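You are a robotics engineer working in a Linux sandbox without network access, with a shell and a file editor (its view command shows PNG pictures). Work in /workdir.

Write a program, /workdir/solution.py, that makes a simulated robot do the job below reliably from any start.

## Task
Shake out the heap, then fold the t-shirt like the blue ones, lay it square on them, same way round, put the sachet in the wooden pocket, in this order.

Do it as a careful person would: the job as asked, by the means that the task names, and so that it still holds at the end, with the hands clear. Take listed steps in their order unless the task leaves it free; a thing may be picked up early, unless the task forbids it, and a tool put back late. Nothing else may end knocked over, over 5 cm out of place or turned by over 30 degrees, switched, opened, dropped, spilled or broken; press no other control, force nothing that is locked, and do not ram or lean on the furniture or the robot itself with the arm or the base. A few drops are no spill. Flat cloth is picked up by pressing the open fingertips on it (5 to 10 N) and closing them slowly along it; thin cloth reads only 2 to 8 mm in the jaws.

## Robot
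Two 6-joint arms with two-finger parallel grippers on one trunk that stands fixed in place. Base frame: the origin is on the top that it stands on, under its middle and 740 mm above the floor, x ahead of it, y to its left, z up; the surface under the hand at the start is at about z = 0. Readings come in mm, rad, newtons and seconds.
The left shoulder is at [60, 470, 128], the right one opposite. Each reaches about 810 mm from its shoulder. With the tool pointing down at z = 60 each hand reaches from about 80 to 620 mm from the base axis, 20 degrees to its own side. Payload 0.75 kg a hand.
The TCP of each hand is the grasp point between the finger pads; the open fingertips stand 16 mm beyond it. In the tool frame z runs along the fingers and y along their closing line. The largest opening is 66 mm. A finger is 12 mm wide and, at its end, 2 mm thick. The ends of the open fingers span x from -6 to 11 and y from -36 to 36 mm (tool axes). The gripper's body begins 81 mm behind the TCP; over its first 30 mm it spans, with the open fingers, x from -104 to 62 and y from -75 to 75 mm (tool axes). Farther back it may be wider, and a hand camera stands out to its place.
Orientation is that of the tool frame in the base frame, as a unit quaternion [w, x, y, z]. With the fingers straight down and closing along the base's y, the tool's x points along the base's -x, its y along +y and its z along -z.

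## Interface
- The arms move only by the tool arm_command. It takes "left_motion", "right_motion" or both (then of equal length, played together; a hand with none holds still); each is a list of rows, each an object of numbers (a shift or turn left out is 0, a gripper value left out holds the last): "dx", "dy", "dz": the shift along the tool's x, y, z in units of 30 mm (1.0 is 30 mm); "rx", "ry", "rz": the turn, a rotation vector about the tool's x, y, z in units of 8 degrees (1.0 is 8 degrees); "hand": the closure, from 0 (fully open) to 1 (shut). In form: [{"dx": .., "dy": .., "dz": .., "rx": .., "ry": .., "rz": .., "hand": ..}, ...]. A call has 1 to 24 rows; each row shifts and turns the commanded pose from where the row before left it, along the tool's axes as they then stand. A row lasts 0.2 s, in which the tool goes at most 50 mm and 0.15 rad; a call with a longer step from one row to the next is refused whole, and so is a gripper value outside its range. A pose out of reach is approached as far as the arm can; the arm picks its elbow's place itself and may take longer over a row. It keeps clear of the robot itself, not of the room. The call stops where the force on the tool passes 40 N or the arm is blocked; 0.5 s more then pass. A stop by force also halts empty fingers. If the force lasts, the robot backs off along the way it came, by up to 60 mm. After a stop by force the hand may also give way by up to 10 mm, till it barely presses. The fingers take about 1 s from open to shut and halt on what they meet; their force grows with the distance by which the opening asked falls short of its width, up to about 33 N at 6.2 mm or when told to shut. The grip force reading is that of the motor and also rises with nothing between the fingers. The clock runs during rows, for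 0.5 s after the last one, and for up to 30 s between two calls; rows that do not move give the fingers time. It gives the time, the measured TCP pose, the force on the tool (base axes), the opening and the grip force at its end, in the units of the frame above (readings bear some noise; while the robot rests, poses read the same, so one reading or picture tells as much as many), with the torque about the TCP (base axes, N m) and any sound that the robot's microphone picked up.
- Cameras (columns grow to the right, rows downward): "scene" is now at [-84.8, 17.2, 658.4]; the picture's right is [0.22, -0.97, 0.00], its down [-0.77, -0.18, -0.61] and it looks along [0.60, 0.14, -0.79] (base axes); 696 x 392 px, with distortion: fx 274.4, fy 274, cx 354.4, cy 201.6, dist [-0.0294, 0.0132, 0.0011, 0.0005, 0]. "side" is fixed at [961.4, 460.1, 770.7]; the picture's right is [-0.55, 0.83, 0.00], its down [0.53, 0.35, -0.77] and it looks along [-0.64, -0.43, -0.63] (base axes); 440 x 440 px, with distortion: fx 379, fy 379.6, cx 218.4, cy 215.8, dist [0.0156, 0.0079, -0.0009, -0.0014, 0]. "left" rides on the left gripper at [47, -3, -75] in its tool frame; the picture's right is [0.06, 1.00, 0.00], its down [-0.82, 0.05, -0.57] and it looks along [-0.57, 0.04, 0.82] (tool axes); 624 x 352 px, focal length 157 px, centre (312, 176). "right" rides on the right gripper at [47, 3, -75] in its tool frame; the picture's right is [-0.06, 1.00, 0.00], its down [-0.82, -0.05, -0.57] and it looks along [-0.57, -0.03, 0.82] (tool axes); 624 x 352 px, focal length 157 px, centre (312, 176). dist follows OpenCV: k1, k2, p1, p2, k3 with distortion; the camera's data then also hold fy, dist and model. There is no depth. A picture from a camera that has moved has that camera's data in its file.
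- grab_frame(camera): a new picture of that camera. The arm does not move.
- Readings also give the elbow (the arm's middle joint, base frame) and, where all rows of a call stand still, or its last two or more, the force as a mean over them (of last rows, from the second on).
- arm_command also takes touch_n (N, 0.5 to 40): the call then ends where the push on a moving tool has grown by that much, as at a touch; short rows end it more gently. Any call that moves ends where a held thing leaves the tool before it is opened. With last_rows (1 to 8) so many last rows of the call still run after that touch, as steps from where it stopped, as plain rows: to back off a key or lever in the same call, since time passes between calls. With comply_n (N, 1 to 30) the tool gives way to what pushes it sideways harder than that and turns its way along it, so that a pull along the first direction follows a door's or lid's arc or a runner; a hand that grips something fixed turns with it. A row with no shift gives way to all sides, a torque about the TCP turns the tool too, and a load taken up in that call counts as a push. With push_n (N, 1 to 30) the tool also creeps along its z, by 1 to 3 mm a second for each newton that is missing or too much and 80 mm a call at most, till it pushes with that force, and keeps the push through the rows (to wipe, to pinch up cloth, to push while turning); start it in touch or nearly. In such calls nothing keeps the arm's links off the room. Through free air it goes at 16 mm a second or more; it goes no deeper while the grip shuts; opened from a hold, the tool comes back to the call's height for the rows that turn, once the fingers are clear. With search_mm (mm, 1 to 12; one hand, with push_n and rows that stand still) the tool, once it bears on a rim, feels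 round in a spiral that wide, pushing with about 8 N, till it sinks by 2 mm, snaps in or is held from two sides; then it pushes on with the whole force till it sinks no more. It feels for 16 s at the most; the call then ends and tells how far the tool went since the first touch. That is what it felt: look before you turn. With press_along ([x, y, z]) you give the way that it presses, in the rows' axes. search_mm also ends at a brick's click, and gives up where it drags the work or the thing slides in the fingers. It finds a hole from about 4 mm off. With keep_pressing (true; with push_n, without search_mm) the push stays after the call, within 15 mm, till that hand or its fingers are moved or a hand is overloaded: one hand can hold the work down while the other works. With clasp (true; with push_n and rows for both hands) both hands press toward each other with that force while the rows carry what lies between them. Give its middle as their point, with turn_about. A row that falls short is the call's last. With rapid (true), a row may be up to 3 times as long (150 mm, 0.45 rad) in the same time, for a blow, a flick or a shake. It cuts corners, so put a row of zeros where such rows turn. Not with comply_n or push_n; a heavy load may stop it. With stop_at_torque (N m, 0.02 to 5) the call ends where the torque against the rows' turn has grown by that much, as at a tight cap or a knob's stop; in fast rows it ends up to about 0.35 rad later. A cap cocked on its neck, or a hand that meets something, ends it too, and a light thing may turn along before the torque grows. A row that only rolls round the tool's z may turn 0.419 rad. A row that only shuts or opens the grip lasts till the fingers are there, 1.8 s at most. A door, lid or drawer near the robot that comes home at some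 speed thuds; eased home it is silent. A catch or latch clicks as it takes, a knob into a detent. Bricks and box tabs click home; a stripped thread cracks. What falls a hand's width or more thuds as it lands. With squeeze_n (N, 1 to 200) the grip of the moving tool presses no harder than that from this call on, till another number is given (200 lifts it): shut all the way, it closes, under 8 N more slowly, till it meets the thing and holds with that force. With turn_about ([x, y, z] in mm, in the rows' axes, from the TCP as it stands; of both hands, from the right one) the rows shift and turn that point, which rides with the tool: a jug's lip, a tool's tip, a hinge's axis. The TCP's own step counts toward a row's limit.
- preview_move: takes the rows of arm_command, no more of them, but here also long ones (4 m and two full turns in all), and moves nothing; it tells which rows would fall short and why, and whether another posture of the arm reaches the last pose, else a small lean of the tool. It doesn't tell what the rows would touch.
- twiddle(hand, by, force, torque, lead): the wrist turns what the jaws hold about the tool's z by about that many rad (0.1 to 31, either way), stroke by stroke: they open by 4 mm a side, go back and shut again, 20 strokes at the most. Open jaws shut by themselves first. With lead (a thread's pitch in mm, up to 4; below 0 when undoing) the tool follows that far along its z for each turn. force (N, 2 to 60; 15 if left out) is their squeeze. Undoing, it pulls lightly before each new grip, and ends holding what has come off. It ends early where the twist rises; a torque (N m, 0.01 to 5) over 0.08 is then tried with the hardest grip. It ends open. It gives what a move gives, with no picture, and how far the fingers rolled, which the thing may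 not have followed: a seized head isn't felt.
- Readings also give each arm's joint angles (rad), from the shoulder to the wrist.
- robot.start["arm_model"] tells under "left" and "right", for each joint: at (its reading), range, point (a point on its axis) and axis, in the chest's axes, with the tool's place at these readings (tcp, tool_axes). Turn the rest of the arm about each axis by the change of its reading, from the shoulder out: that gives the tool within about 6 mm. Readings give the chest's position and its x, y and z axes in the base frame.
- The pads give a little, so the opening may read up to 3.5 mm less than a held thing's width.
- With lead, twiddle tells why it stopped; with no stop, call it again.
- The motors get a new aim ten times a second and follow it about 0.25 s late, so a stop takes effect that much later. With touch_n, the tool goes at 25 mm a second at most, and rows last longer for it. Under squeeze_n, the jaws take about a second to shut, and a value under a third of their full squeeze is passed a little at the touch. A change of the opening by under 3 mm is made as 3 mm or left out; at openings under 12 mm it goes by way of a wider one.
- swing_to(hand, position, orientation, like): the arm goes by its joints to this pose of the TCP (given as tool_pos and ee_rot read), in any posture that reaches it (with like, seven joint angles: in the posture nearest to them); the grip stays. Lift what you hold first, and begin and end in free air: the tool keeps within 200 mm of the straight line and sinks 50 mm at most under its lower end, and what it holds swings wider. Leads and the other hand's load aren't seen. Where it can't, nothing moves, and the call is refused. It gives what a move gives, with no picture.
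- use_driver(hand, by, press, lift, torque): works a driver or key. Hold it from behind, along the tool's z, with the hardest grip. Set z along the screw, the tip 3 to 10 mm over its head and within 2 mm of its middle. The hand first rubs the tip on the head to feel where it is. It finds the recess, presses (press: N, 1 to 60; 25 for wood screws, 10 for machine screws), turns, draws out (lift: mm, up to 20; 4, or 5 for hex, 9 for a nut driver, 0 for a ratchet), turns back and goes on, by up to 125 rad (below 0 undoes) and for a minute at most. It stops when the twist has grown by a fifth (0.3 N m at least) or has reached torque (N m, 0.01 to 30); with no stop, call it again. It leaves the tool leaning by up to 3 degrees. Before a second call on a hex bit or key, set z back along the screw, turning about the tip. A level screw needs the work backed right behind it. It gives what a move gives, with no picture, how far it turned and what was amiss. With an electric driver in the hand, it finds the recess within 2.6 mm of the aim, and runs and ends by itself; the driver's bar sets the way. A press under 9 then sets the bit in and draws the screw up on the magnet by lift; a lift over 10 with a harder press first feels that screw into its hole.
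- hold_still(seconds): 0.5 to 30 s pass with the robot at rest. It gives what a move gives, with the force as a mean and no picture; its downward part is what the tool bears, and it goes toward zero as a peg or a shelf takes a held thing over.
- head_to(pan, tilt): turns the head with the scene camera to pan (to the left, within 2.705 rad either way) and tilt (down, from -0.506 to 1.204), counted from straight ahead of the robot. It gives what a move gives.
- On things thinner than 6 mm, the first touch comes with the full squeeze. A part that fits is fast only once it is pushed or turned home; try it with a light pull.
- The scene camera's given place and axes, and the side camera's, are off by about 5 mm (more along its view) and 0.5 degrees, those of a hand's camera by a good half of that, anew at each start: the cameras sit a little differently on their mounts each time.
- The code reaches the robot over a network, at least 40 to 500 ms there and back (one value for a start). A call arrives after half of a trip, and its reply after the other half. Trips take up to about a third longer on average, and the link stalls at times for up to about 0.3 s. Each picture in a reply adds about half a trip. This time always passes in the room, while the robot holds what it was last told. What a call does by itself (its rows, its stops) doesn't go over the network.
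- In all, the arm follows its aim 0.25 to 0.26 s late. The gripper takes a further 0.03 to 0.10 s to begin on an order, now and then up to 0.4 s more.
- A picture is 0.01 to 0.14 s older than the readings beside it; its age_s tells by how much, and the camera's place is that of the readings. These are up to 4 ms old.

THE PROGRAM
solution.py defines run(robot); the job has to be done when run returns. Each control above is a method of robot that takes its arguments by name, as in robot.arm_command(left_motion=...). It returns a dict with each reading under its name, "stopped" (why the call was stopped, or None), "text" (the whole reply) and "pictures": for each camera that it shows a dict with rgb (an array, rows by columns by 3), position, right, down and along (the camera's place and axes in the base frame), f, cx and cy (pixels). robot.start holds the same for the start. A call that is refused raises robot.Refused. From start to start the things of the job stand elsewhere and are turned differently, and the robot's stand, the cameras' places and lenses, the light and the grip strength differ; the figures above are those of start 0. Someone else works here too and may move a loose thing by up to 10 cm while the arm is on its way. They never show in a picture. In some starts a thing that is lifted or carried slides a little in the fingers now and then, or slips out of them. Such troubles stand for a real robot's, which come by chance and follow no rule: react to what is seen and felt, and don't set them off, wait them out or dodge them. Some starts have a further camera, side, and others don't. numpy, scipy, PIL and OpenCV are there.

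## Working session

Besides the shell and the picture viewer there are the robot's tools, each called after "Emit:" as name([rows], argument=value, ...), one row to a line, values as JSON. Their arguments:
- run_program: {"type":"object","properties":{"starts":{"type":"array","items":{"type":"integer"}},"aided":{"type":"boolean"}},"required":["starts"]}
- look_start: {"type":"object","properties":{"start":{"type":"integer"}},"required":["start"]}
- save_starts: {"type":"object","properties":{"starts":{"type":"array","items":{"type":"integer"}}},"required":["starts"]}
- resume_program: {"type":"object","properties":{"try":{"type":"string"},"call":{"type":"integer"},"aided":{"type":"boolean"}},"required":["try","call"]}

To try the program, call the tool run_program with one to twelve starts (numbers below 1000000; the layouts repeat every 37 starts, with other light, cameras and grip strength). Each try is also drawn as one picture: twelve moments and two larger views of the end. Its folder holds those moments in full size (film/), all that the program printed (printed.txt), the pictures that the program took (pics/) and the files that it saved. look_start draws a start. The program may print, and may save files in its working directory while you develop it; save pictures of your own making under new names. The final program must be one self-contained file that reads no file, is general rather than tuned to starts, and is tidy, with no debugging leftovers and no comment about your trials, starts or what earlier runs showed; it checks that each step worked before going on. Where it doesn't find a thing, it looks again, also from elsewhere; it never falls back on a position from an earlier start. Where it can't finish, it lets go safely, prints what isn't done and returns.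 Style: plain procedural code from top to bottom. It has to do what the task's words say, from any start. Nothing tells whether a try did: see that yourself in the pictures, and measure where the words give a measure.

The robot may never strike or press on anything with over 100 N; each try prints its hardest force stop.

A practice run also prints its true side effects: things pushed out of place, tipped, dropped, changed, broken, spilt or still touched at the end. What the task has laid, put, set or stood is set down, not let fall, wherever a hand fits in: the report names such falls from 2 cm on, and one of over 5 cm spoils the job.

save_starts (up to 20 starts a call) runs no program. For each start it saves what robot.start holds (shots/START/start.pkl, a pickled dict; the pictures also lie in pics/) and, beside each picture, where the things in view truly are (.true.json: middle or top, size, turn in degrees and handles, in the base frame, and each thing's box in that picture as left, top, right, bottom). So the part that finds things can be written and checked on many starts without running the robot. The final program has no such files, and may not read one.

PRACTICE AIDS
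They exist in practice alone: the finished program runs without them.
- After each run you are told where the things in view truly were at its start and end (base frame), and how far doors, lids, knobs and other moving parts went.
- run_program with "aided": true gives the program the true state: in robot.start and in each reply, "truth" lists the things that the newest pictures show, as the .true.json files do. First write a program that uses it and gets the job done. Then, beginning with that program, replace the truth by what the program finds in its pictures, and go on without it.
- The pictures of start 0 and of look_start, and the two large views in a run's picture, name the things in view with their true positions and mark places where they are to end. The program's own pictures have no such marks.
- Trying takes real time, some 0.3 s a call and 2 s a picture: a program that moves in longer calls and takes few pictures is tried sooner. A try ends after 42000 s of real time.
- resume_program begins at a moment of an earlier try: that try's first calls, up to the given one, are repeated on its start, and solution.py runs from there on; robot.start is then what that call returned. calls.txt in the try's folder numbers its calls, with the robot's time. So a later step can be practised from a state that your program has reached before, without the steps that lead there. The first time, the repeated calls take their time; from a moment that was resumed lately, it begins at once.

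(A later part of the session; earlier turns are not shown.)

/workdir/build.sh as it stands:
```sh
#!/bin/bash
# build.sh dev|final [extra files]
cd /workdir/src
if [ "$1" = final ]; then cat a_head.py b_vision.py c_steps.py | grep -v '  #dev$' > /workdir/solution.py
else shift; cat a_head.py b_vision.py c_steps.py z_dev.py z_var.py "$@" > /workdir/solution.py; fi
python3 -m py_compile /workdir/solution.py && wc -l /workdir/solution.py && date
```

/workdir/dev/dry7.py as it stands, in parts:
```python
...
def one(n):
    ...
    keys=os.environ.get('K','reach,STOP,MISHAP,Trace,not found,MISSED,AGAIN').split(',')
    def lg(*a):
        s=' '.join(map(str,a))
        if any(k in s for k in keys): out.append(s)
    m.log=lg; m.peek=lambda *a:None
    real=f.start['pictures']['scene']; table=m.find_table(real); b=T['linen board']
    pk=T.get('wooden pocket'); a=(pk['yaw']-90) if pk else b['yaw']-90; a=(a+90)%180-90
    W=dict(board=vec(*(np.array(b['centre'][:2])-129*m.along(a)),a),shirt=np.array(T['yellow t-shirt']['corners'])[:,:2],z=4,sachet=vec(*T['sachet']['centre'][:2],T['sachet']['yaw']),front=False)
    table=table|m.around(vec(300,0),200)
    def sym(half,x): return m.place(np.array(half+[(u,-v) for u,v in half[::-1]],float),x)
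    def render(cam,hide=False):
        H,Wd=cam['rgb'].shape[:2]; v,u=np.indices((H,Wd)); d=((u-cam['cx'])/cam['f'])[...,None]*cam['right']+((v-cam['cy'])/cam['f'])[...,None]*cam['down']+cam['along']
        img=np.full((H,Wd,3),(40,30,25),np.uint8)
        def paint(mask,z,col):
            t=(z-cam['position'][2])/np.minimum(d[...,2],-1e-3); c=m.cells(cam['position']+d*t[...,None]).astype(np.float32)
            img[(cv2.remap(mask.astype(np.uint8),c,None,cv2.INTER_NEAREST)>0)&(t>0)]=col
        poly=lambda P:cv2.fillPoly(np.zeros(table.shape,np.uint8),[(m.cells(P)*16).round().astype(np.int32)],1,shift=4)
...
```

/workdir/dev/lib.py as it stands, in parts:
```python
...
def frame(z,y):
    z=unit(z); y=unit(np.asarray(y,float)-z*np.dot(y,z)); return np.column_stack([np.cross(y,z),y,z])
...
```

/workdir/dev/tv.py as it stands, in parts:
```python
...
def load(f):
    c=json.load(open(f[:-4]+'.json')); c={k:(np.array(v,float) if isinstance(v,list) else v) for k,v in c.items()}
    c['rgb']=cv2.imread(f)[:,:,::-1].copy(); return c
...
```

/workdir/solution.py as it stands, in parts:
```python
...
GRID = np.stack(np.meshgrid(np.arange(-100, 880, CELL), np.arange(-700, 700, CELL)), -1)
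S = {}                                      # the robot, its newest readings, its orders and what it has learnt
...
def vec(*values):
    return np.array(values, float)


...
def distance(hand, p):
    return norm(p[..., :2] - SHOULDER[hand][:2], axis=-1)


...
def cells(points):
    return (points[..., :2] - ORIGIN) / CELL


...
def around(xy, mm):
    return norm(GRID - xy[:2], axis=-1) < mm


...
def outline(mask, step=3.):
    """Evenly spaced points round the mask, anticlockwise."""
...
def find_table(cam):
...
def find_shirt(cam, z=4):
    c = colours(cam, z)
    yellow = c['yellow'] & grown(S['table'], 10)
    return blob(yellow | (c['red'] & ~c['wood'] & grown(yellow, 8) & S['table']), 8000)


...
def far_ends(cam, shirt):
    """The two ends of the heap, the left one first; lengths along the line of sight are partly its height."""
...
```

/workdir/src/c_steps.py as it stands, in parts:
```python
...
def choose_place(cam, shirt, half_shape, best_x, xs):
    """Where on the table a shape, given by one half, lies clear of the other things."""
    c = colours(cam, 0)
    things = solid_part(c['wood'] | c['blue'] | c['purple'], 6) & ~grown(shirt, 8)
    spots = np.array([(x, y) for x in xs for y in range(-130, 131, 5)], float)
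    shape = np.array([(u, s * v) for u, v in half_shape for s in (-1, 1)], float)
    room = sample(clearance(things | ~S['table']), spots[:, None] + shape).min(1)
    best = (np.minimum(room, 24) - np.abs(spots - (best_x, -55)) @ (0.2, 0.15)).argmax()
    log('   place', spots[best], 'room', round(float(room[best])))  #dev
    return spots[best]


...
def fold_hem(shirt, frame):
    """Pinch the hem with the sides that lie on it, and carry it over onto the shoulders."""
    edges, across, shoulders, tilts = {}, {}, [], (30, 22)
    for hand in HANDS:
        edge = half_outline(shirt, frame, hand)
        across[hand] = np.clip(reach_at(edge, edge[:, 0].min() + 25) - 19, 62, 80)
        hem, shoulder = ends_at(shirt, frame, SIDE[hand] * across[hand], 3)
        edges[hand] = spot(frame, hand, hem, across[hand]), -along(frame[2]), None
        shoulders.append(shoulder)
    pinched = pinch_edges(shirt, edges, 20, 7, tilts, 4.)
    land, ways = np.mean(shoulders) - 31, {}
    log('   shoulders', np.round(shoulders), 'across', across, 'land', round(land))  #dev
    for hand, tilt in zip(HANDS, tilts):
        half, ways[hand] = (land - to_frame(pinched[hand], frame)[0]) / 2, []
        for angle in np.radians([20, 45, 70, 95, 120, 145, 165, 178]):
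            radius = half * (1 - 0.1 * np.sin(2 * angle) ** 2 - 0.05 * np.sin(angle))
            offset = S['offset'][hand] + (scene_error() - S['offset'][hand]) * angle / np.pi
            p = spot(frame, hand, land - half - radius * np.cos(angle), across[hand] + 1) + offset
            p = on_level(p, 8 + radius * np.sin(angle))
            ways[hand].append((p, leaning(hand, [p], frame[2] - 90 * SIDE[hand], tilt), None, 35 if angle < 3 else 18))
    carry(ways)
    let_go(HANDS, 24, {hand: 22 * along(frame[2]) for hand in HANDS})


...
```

View /workdir/view/m.png

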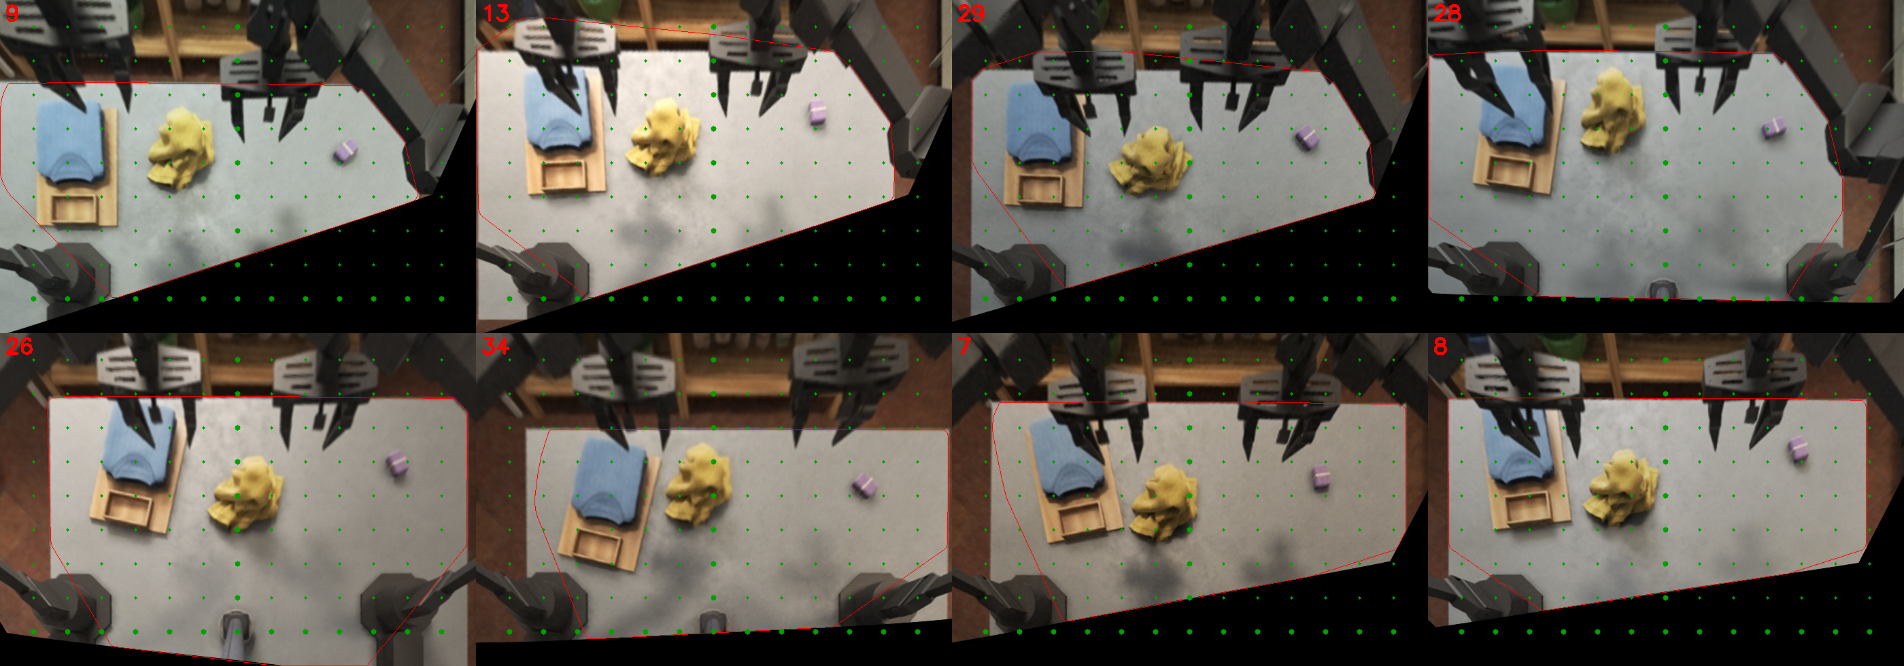

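```bash
cd /workdir && python3 - <<'E'
s=open('dev/dry7.py').read()
s=s.replace("table=table|m.around(vec(300,0),200)","table=cv2.fillConvexPoly(np.zeros(table.shape,np.uint8),cv2.convexHull(m.cells(np.vstack([m.GRID[table],[[-50,400],[-50,-380]]])).astype(np.int32)),1)>0")
s=s.replace("    def sym(half,x)","    m.S['table']=table; hs=m.find_shirt(real)\n    if hs is not None and hs.sum()*4>24000: W['shirt']=m.outline(hs,8.)\n    def sym(half,x)")
open('dev/dry7.py','w').write(s)
s=open('src/c_steps.py').read()
s=s.replace("for y in range(-130, 131, 5)]","for y in range(-130, 46, 5)]")
s=s.replace("""    edges, across, shoulders, tilts = {}, {}, [], (30, 22)
""","""    edges, across, shoulders, tilts = {}, {}, [], vec(30, 22) + vec(-1, 1) * np.clip(0.25 * frame[1] + 8, 0, 22)
""")
open('src/c_steps.py','w').write(s)
E
./build.sh dev; python3 - <<'E'
import sys,glob,json; sys.path.insert(0,'/workdir/dev')
from tv import *
import importlib.util
spec=importlib.util.spec_from_file_location('sol','/workdir/solution.py'); m=importlib.util.module_from_spec(spec); spec.loader.exec_module(m)
o=[]
for n in range(37):
    c=load(f'/workdir/shots/{n}/pics/000_scene.png'); m.S['table']=m.find_table(c); s=m.find_shirt(c)
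    e=m.far_ends(c,s); o.append((round(m.distance('right',e[1])),n,np.round(e).tolist(),int(s.sum()*4)))
for x in sorted(o)[-10:]: print(x)
E
K=reach,STOP,MISHAP,Trace,found,place N=12 python3 dev/dry7.py 9 13 29 28 30 25 35 7| cut -c1-250
```

```text
1448 /workdir/solution.py
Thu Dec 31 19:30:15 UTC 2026
(648, 22, [[355.0, 172.0], [515.0, -9.0]], 31172)
(660, 5, [[385.0, 140.0], [552.0, -31.0]], 31292)
(685, 10, [[418.0, 169.0], [573.0, -16.0]], 32128)
(686, 13, [[414.0, 255.0], [518.0, 42.0]], 30012)
(702, 18, [[398.0, 272.0], [514.0, 65.0]], 30236)
(714, 9, [[353.0, 261.0], [514.0, 81.0]], 31700)
(716, 20, [[380.0, 214.0], [551.0, 51.0]], 30172)
(718, 27, [[443.0, 237.0], [570.0, 35.0]], 31524)
(720, 25, [[400.0, 259.0], [539.0, 68.0]], 30396)
(780, 28, [[453.0, 243.0], [618.0, 75.0]], 31364)
== 9 t=190 ['put_in_pocket:190'] {'pile': (24, 'lift_corners', 125), 'table': (10, 'spread_heap', 11), 'pole': (82, 'fold_hem', 90), 'hands': (50, 'fold_hem', 90)}
       place [165. -55.] room 81
       place [120. -30.] room 26
       work place (np.float64(28.065326241351293), array([130., 210.,   0.]))
== 13 t=191 ['put_in_pocket:191'] {'pile': (32, 'spread_heap', 11), 'table': (25, 'spread_heap', 11), 'pole': (64, 'fold_hem', 90), 'hands': (50, 'fold_hem', 90)}
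       place [165. -55.] room 74
       place [120. -55.] room 64
       work place (np.float64(16.483888445936394), array([130., 220.,  -5.]))
== 29 t=189 ['put_in_pocket:189'] {'pile': (32, 'lift_corners', 123), 'table': (36, 'fold_hem', 94), 'pole': (61, 'fold_hem', 89), 'hands': (46, 'fold_hem', 89)}
       place [165. -55.] room 89
       place [120. -55.] room 45
       work place (np.float64(14.167799445702114), array([130., 220.,  -5.]))
== 28 t=192 ['put_in_pocket:192'] {'pile': (24, 'lift_corners', 126), 'table': (-13, 'spread_heap', 11), 'pole': (64, 'fold_hem', 90), 'hands': (48, 'fold_hem', 90), 'joint right': (-1, 'spread_heap', 7), 'q': [0.79, 1.11, 0.64, -0.0, 0.34, 0.01]}
       place [165. -55.] room 76
       no reach right [[609.  82.  -8.]
 [609.  82. 110.]]
       unreachable? right [606.  82.  21.] [ 0.79165597  1.18567     0.53038099 -0.00658145  0.44816848  0.00785509]
       unreachable? right [605.  81.  -5.] [ 0.79165797  1.21528876  0.55952246 -0.0075163   0.38940972  0.00887831]
       place [120. -55.] room 35
       work place (np.float64(15.537228810610456), array([140., 220.,  -5.]))
== 30 t=294 ['slide_board:289'] {'pile': (41, 'lay_from_hem', 30), 'table': (-10, 'fold_hem', 238), 'pole': (68, 'fold_hem', 89), 'hands': (64, 'fold_hem', 245), 'joint right': (-1, 'fold_hem', 89), 'q': [1.43, -0.02, 2.51, 3.0, 0.32, 3.1]}
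       place [145.  45.] room 24
       place [95. 45.] room 9
       no reach right [[ 94. -29.  -8.]
 [ 94. -21.  50.]]
       unreachable? right [ 99. -29.  42.] [1.47739339 0.14512032 2.42833324 3.12047535 0.40642432 3.00749905]
       unreachable? right [101. -33.  22.] [1.46830865 0.20941526 2.44917951 3.10798299 0.49165786 3.01263009]
       unreachable? right [101. -34.  -1.] [1.4682634  0.2934658  2.455919   3.11267918 0.58240445 3.00712245]
       work place (np.float64(190.87657626179956), array([280., 100., -25.]))
       not found pile (0, 1.0)
       not found pile (0.4, 0.9)
       not found pile (-0.4, 0.9)
       not found pile (0, 0.85)
       not found pile (0.4, 1.1)
== 25 t=189 ['put_in_pocket:189'] {'pile': (21, 'lift_corners', 125), 'table': (6, 'spread_heap', 9), 'pole': (89, 'fold_hem', 94), 'hands': (46, 'fold_hem', 90)}
       place [165. -55.] room 65
       place [125. -15.] room 24
       work place (np.float64(54.377124729192474), array([140., 220.,   0.]))
== 35 t=188 ['put_in_pocket:188'] {'pile': (24, 'lift_corners', 124), 'table': (40, 'fold_hem', 94), 'pole': (83, 'fold_hem', 93), 'hands': (49, 'fold_hem', 89)}
       place [165. -55.] room 70
       place [120. -25.] room 24
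       work place (np.float64(42.90113785901299), array([130., 210.,   0.]))
== 7 t=189 ['put_in_pocket:189'] {'pile': (25, 'lift_corners', 124), 'table': (36, 'fold_hem', 94), 'pole': (63, 'fold_hem', 89), 'hands': (49, 'fold_hem', 89)}
       place [165. -55.] room 95
       place [120. -55.] room 51
       work place (np.float64(15.506456192916726), array([140., 220.,  -5.]))
```

```bash
cd /workdir && ls && cat build.sh && wc -l src/*.py && cat src/a_head.py && cat src/z_dev.py src/z_var.py
```

```text
__pycache__
build.sh
dev
pics
runs
shots
solution.py
src
start0
view
#!/bin/bash
# build.sh dev|final [extra files]
cd /workdir/src
if [ "$1" = final ]; then cat a_head.py b_vision.py c_steps.py | grep -v '  #dev$' > /workdir/solution.py
else shift; cat a_head.py b_vision.py c_steps.py z_dev.py z_var.py "$@" > /workdir/solution.py; fi
python3 -m py_compile /workdir/solution.py && wc -l /workdir/solution.py && date
  317 src/a_head.py
  393 src/b_vision.py
  690 src/c_steps.py
   46 src/z_dev.py
    2 src/z_var.py
 1448 total
"""Shake out a t-shirt, fold it, lay it on its pile and put the sachet in the wooden pocket.

Both hands spread the heap, take the shirt by its hem, shake it and lay it out front down. They fold in its sides and
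fold the hem onto the shoulders. Only one arm reaches the pile, so the board under it is slid nearer while both hands
turn the folded shirt over onto the pile, and is then slid back. The sachet comes last.

Lengths are in mm and headings in degrees. A frame is (x, y, heading) on the table; in it, u runs along the heading
and v to its left. A hand's place is that of its fingertips. A step that fails raises RuntimeError with the reason.
"""
from contextlib import suppress

import cv2
import numpy as np
from numpy.linalg import norm
from scipy import ndimage, optimize
from scipy.spatial.transform import Rotation

HANDS = ('left', 'right')
SIDE = {'left': 1, 'right': -1}
SHOULDER = {'left': np.array([60., 470., 128.]), 'right': np.array([60., -470., 128.])}
UPPER_ARM, FOREARM, WRIST_TO_TIP, TCP_TO_TIP = 305.9, 300., 216., 16.
FULL_OPENING = 66.
FAST = 95.                                  # mm a row, in free air

SHIRT_WIDTH = 316.
PILE = np.array([229., 189.])
PILE_TOP = 50.
BOARD = np.array([340., 230.])
BOARD_TOP, POCKET_FLOOR = 6., 8.
BOARD_MIDDLE, PILE_MIDDLE = 129., 177.      # how far these lie beyond the middle of the pocket

CORNER_BITE, CORNER_INSET = 36., 30.        # the grip on a corner of the folded shirt
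CORNER_YAW, CORNER_PITCH = 55., 24.
LAY_YAW, LAY_PITCH, LAY_HEIGHT = 45., 22., 14.      # the hands as they set it on the pile

CELL = 2.                                   # the grid on which the table is seen from above
ORIGIN = np.array([-100., -700.])
GRID = np.stack(np.meshgrid(np.arange(-100, 880, CELL), np.arange(-700, 700, CELL)), -1)

S = {}                                      # the robot, its newest readings, its orders and what it has learnt


# Geometry

def vec(*values):
    return np.array(values, float)


def unit(v):
    return v / max(norm(v), 1e-9)


def perp(v):
    return vec(-v[1], v[0])


def along(degrees):
    return vec(np.cos(np.radians(degrees)), np.sin(np.radians(degrees)))


def heading(v):
    return float(np.degrees(np.arctan2(v[1], v[0])))


def on_level(xy, z):
    xy = np.asarray(xy, float)[..., :2]
    return np.concatenate([xy, np.full(xy.shape[:-1] + (1,), float(z))], -1)


def place(points, frame):
    """Points given in a frame, on the table."""
    points = np.asarray(points, float)
    return frame[:2] + points[..., :1] * along(frame[2]) + points[..., 1:2] * perp(along(frame[2]))


def to_frame(points, frame):
    return (points[..., :2] - frame[:2]) @ np.column_stack([along(frame[2]), perp(along(frame[2]))])


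def spot(frame, hand, u, v):
    """The point u along a frame and v out to this hand's side of it."""
    return place((u, v * SIDE[hand]), frame)


def outward(frame, hand):
    return perp(along(frame[2])) * SIDE[hand]


def rotation(vector):
    return Rotation.from_rotvec(vector).as_matrix()


def turn_from(a, b):
    return Rotation.from_matrix(a.T @ b).as_rotvec()


def blend(a, b, share):
    return a @ rotation(share * turn_from(a, b))


def tipped(R, toward, degrees):
    """The orientation R with its fingers swung toward a heading."""
    return rotation(on_level(perp(along(toward)), 0) * -np.radians(degrees)) @ R


def facing(head, tilt=0.):
    """A hand whose fingers close across that heading and lean that far toward it."""
    return tipped(np.column_stack([on_level(-along(head), 0), on_level(perp(along(head)), 0), (0, 0, -1)]), head, tilt)


# What the arms reach

def bearing(hand, p):
    return heading(p[:2] - SHOULDER[hand][:2])


def distance(hand, p):
    return norm(p[..., :2] - SHOULDER[hand][:2], axis=-1)


def joints(hand, p, R):
    """The joint angles with the elbow up, or None if the arm is too short."""
    wrist = p - WRIST_TO_TIP * R[:, 2] - SHOULDER[hand]
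    bend = (wrist @ wrist - UPPER_ARM ** 2 - FOREARM ** 2) / (2 * UPPER_ARM * FOREARM)
    if abs(bend) > 1:
        return None
    pan, elbow = np.arctan2(wrist[1], wrist[0]), np.arccos(bend)
    lean = np.arctan2(norm(wrist[:2]), wrist[2]) - np.arctan2(FOREARM * np.sin(elbow), UPPER_ARM + FOREARM * bend)
    M = (rotation((0, 0, pan)) @ rotation((0, lean + elbow, 0))).T @ R
    return vec(pan, lean - 0.197, elbow + 0.197, np.arctan2(M[1, 2], M[0, 2]), np.arccos(np.clip(M[2, 2], -1, 1)),
               np.arctan2(M[2, 1], -M[2, 0]))


def reaches(hand, p, R):
    q = joints(hand, p, R)
    return q is not None and (q[1:] > (-1.7, 0.72, -2.8, 0.15, -2.95)).all() \
        and (q[1:] < (1.17, 2.9, 2.8, 2.12, 2.95)).all()


def leaning(hand, points, head, least=0, pitch=(0, 0), most=56):
    """A hand with that heading, tilted no more than it takes to reach all the points."""
    for tilt in np.arange(least, most + 1, 2.):
        R = tipped(facing(head, tilt), *pitch)
        if all(reaches(hand, p, R) for p in points):
            break
    else: log('   no reach', hand, np.round(points))  #dev
    return R


def point(xy, z, R, closed=None, pace=None):
    """A waypoint; without a closure the fingers stay as they are."""
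    return on_level(xy, z), R, closed, pace


def way(hand, xy, z, R, closed=None, pace=None):
    """A waypoint, tilted away from the shoulder if the arm needs that."""
    p = on_level(xy, z)
    tilted = (tipped(R, bearing(hand, p), tilt) for tilt in range(0, 80, 2))
    return p, next((Q for Q in tilted if reaches(hand, p, Q)), R), closed, pace


def aloft(hand, xy, z, least):
    """A waypoint with the hand pointing away from its shoulder."""
    return point(xy, z, leaning(hand, [on_level(xy, z)], bearing(hand, xy), least, most=88))


def raised(hand, z, pace=None):
    p, R = S['aim'][hand]
    return way(hand, p, max(p[2], z), R, None, pace)


def parked(hand, x=200, y=420):
    return point((x, y * SIDE[hand]), 265, facing(-25 * SIDE[hand], 20), None, FAST)


# Moving

def measured(hand):
    w, x, y, z = S['reading'][hand + '_ee_rot']
    R = Rotation.from_quat([x, y, z, w]).as_matrix()
    return S['reading'][hand + '_tool_pos'] + TCP_TO_TIP * R[:, 2], R


def aim(hand):
    return S['aim'][hand][0]


def lag(hand):
    """Where the soft arm has got to, less where it was sent."""
    return measured(hand)[0] - aim(hand)


def force(hand):
    return vec(*S['reading'][hand + '_force'])


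def opening(hand):
    return S['reading'][hand + '_gripper_width']


def holds(hand):
    return S['closed'][hand] == 1 and opening(hand) > 0.7


def closure(mm):
    return float(np.clip(1 - mm / FULL_OPENING, 0, 1))


def rows_for(hand, path):
    """The rows that lead a hand through a list of (place, orientation, closure), and whether they are rapid."""
    rows, rapid = [], False
    for p, R, closed in path:
        p0, R0 = S['aim'][hand]
        shift, turn = R0.T @ (p - p0 - TCP_TO_TIP * (R - R0)[:, 2]), turn_from(R0, R)
        rapid = rapid or norm(shift) > 49.5 or norm(turn) > 0.148
        values = *shift / 30, *np.degrees(turn) / 8, closed
        rows.append(dict(zip(('dx', 'dy', 'dz', 'rx', 'ry', 'rz', 'hand'), map(float, values))))
        S['aim'][hand], S['closed'][hand] = (p, R), closed
    return rows, rapid


def play(paths):
    """Play the hands' paths together; gives the reason if they were cut short."""
    count = max(map(len, paths.values()))
    for first in range(0, count, 24):
        call = {}
        for hand, path in paths.items():
            call[hand + '_motion'], rapid = rows_for(hand, (path + path[-1:] * count)[first:min(first + 24, count)])
            if rapid:
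                call['rapid'] = True
            if S['told'][hand] != S['squeeze']:
                call['squeeze_n'] = S['told'][hand] = S['squeeze']
        S['reading'] = S['robot'].arm_command(**call)
        short = [line for line in S['reading']['text'].splitlines() if 'out of reach' in line]
        if S['reading']['stopped'] or short:
            S['aim'].update({hand: measured(hand) for hand in paths})
            log('   STOPPED', S['reading']['time_s'], S['reading']['stopped'], short)  #dev
            return S['reading']['stopped'] or short[0]
    return None


def wrist_turn(hand, a, b):
    """The turn from waypoint a to b, the long way round where the short one passes the wrist's stop."""
    turn, qa, qb = turn_from(a[1], b[1]), joints(hand, *a[:2]), joints(hand, *b[:2])
    if qa is not None and qb is not None and abs(turn[2]) > 1 and abs(qb[5] - qa[5] - turn[2]) > 4:
        return turn * (1 - 2 * np.pi / norm(turn))
    return turn


def route(ways, pace=45., spin=0.14):
    """Cut equally long lists of waypoints into rows, so that the hands pass them together."""
    now = {hand: (*S['aim'][hand], S['closed'][hand]) for hand in ways}
    paths = {hand: [] for hand in ways}
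    for leg in zip(*ways.values()):
        step = min(goal[3] or pace for goal in leg)
        goals = {hand: (p, R, now[hand][2] if closed is None else closed) for hand, (p, R, closed, _) in zip(ways, leg)}
        [log('   unreachable?', h, np.round(g[0]), joints(h, *g[:2])) for h, g in goals.items() if not reaches(h, *g[:2])]  #dev
        turns = {hand: wrist_turn(hand, now[hand], goals[hand]) for hand in ways}
        count = int(np.ceil(max(1, *(norm(goals[hand][0] - now[hand][0]) / step for hand in ways),
                                *(norm(turn) / spin / max(1, step / 50) for turn in turns.values()))))
        for hand, (p, _, closed) in goals.items():
            p0, R0, _ = now[hand]
            paths[hand] += [(p0 + (p - p0) * k, R0 @ rotation(turns[hand] * k), closed)
                            for k in np.arange(1, count + 1) / count]
        now = goals
    return paths


def insist(trouble):
    if trouble:
        raise RuntimeError(trouble)


def go(ways, pace=45., spin=0.14):
    insist(play(route(ways, pace, spin)))


def carry(ways, pace=45.):
    """Move hands that hold something, and check that they still do."""
    go(ways, pace)
    insist(not all(map(holds, ways)) and 'a hand lost what it held')


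def set_fingers(hands, closed, rows=1):
    play({hand: [(*S['aim'][hand], k) for k in np.linspace(S['closed'][hand], closed, rows + 1)[1:]] for hand in hands})


def park(hands, *where):
    """Take open hands up and out of the picture."""
    for _ in range(3):
        if not play(route({hand: [raised(hand, 150, FAST), parked(hand, *where)] for hand in hands})):
            return


def let_go(hands, width=24, sweep=None, stay_near=False):
    """Open the fingers, draw them out of the cloth by sweep, and park."""
    first, ways = {}, {}
    for hand in hands:
        p, R = S['aim'][hand]
        first[hand] = [(p, R, closure(max(14, opening(hand) + 8) if sweep else width))]
        q = p[:2] + (sweep[hand] if sweep else 0)
        ways[hand] = [way(hand, q, p[2] + 8, R, closure(width), 14), way(hand, q, p[2] + 45, R, None, 30)]
        if not stay_near:
            ways[hand] += [way(hand, q - 25 * along(bearing(hand, q)), max(125, p[2] + 60), R, None, FAST),
                           parked(hand)]
    if play({hand: first[hand] + rest for hand, rest in route(ways).items()}):
        park(hands)


def shake(times):
    paths = {}
    for hand in HANDS:
        p, R = S['aim'][hand]
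        paths[hand] = ([(p - (0, 0, 80), R, 1.)] * 2 + [(p, R, 1.)] * 2) * times
    insist(play(paths))




# ---- development harness
import traceback
def log(*a):
    with open('log.txt','a') as f: print(*a,file=f)
def truth(name):
    for t in S.get('truth') or []:
        if t['name']==name: return t
def note(*a):
    t=truth('yellow t-shirt'); log('==',S['reading']['time_s'],*a)
    if t: log('      truth',{k:v for k,v in t.items() if k not in('name','box')})
    if a[0] in('board','sachet') or 'pile' in a[0]: log('      ',[{k:v for k,v in t.items() if k in('centre','top','yaw','tilt')} for t in S.get('truth') or [] if t['name'] in('wooden pocket','folded blue t-shirt','sachet')])
def show(tag,hands=HANDS):
    r=S['reading']; s=f"[{tag}] t={r['time_s']}"
    for h in hands: s+=f"\n    {h[0]} tip={np.round(measured(h)[0],1)} err={np.round(lag(h),1)} F={r[h+'_force']} w={r[h+'_gripper_width']} g={r[h+'_grip_force']}"
    log(s)
def mishap(): log('   MISHAP',traceback.format_exc().strip().splitlines()[-1]); show('mishap')
def picture(camera):
    r=S['robot'].grab_frame(camera=camera)
    if camera=='scene' and 'truth' in r: S['truth']=r['truth']
    return r['pictures'][camera]
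def peek(*cams):
    for c in cams:
        try: picture(c)
        except Exception: pass
    t=truth('yellow t-shirt')
    if 'scene' in cams and t: log('      truth',{k:v for k,v in t.items() if k not in('name','box')})
import contextlib
@contextlib.contextmanager
def suppress(e):
    try: yield
    except e: mishap()
class TimeUp(Exception): pass
_play=play
def play(paths):
    if S['reading']['time_s']>S.get('cap',CAP): raise TimeUp
    return _play(paths)
_run=run
def run(robot):
    S['truth']=robot.start.get('truth'); t=truth('linen board')
    if t:
        L=min(LAY,key=lambda s:np.hypot(LAY[s][0]-t['centre'][0],LAY[s][1]-t['centre'][1])); globals().update(VAR.get(L,{})); log('layout',L,VAR.get(L))
    try: _run(robot); log('end',S['reading']['time_s'])
    except Exception: log(traceback.format_exc())
LAY={0: [430.0, 389.0], 1: [390.0, 378.0], 2: [362.0, 382.0], 3: [398.0, 306.0], 4: [390.0, 335.0], 5: [521.0, 327.0], 6: [340.0, 332.0], 7: [446.0, 345.0], 8: [475.0, 417.0], 9: [381.0, 461.0], 10: [445.0, 367.0], 11: [350.0, 351.0], 12: [352.0, 303.0], 13: [479.0, 438.0], 14: [393.0, 304.0], 15: [398.0, 337.0], 16: [359.0, 315.0], 17: [386.0, 348.0], 18: [506.0, 386.0], 19: [415.0, 345.0], 20: [465.0, 420.0], 21: [333.0, 342.0], 22: [432.0, 388.0], 23: [361.0, 385.0], 24: [339.0, 331.0], 25: [391.0, 446.0], 26: [469.0, 281.0], 27: [503.0, 453.0], 28: [487.0, 424.0], 29: [444.0, 427.0], 30: [627.0, 325.0], 31: [400.0, 372.0], 32: [416.0, 384.0], 33: [345.0, 322.0], 34: [356.0, 302.0], 35: [359.0, 483.0], 36: [378.0, 336.0]}
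CAP=300
VAR={}
```

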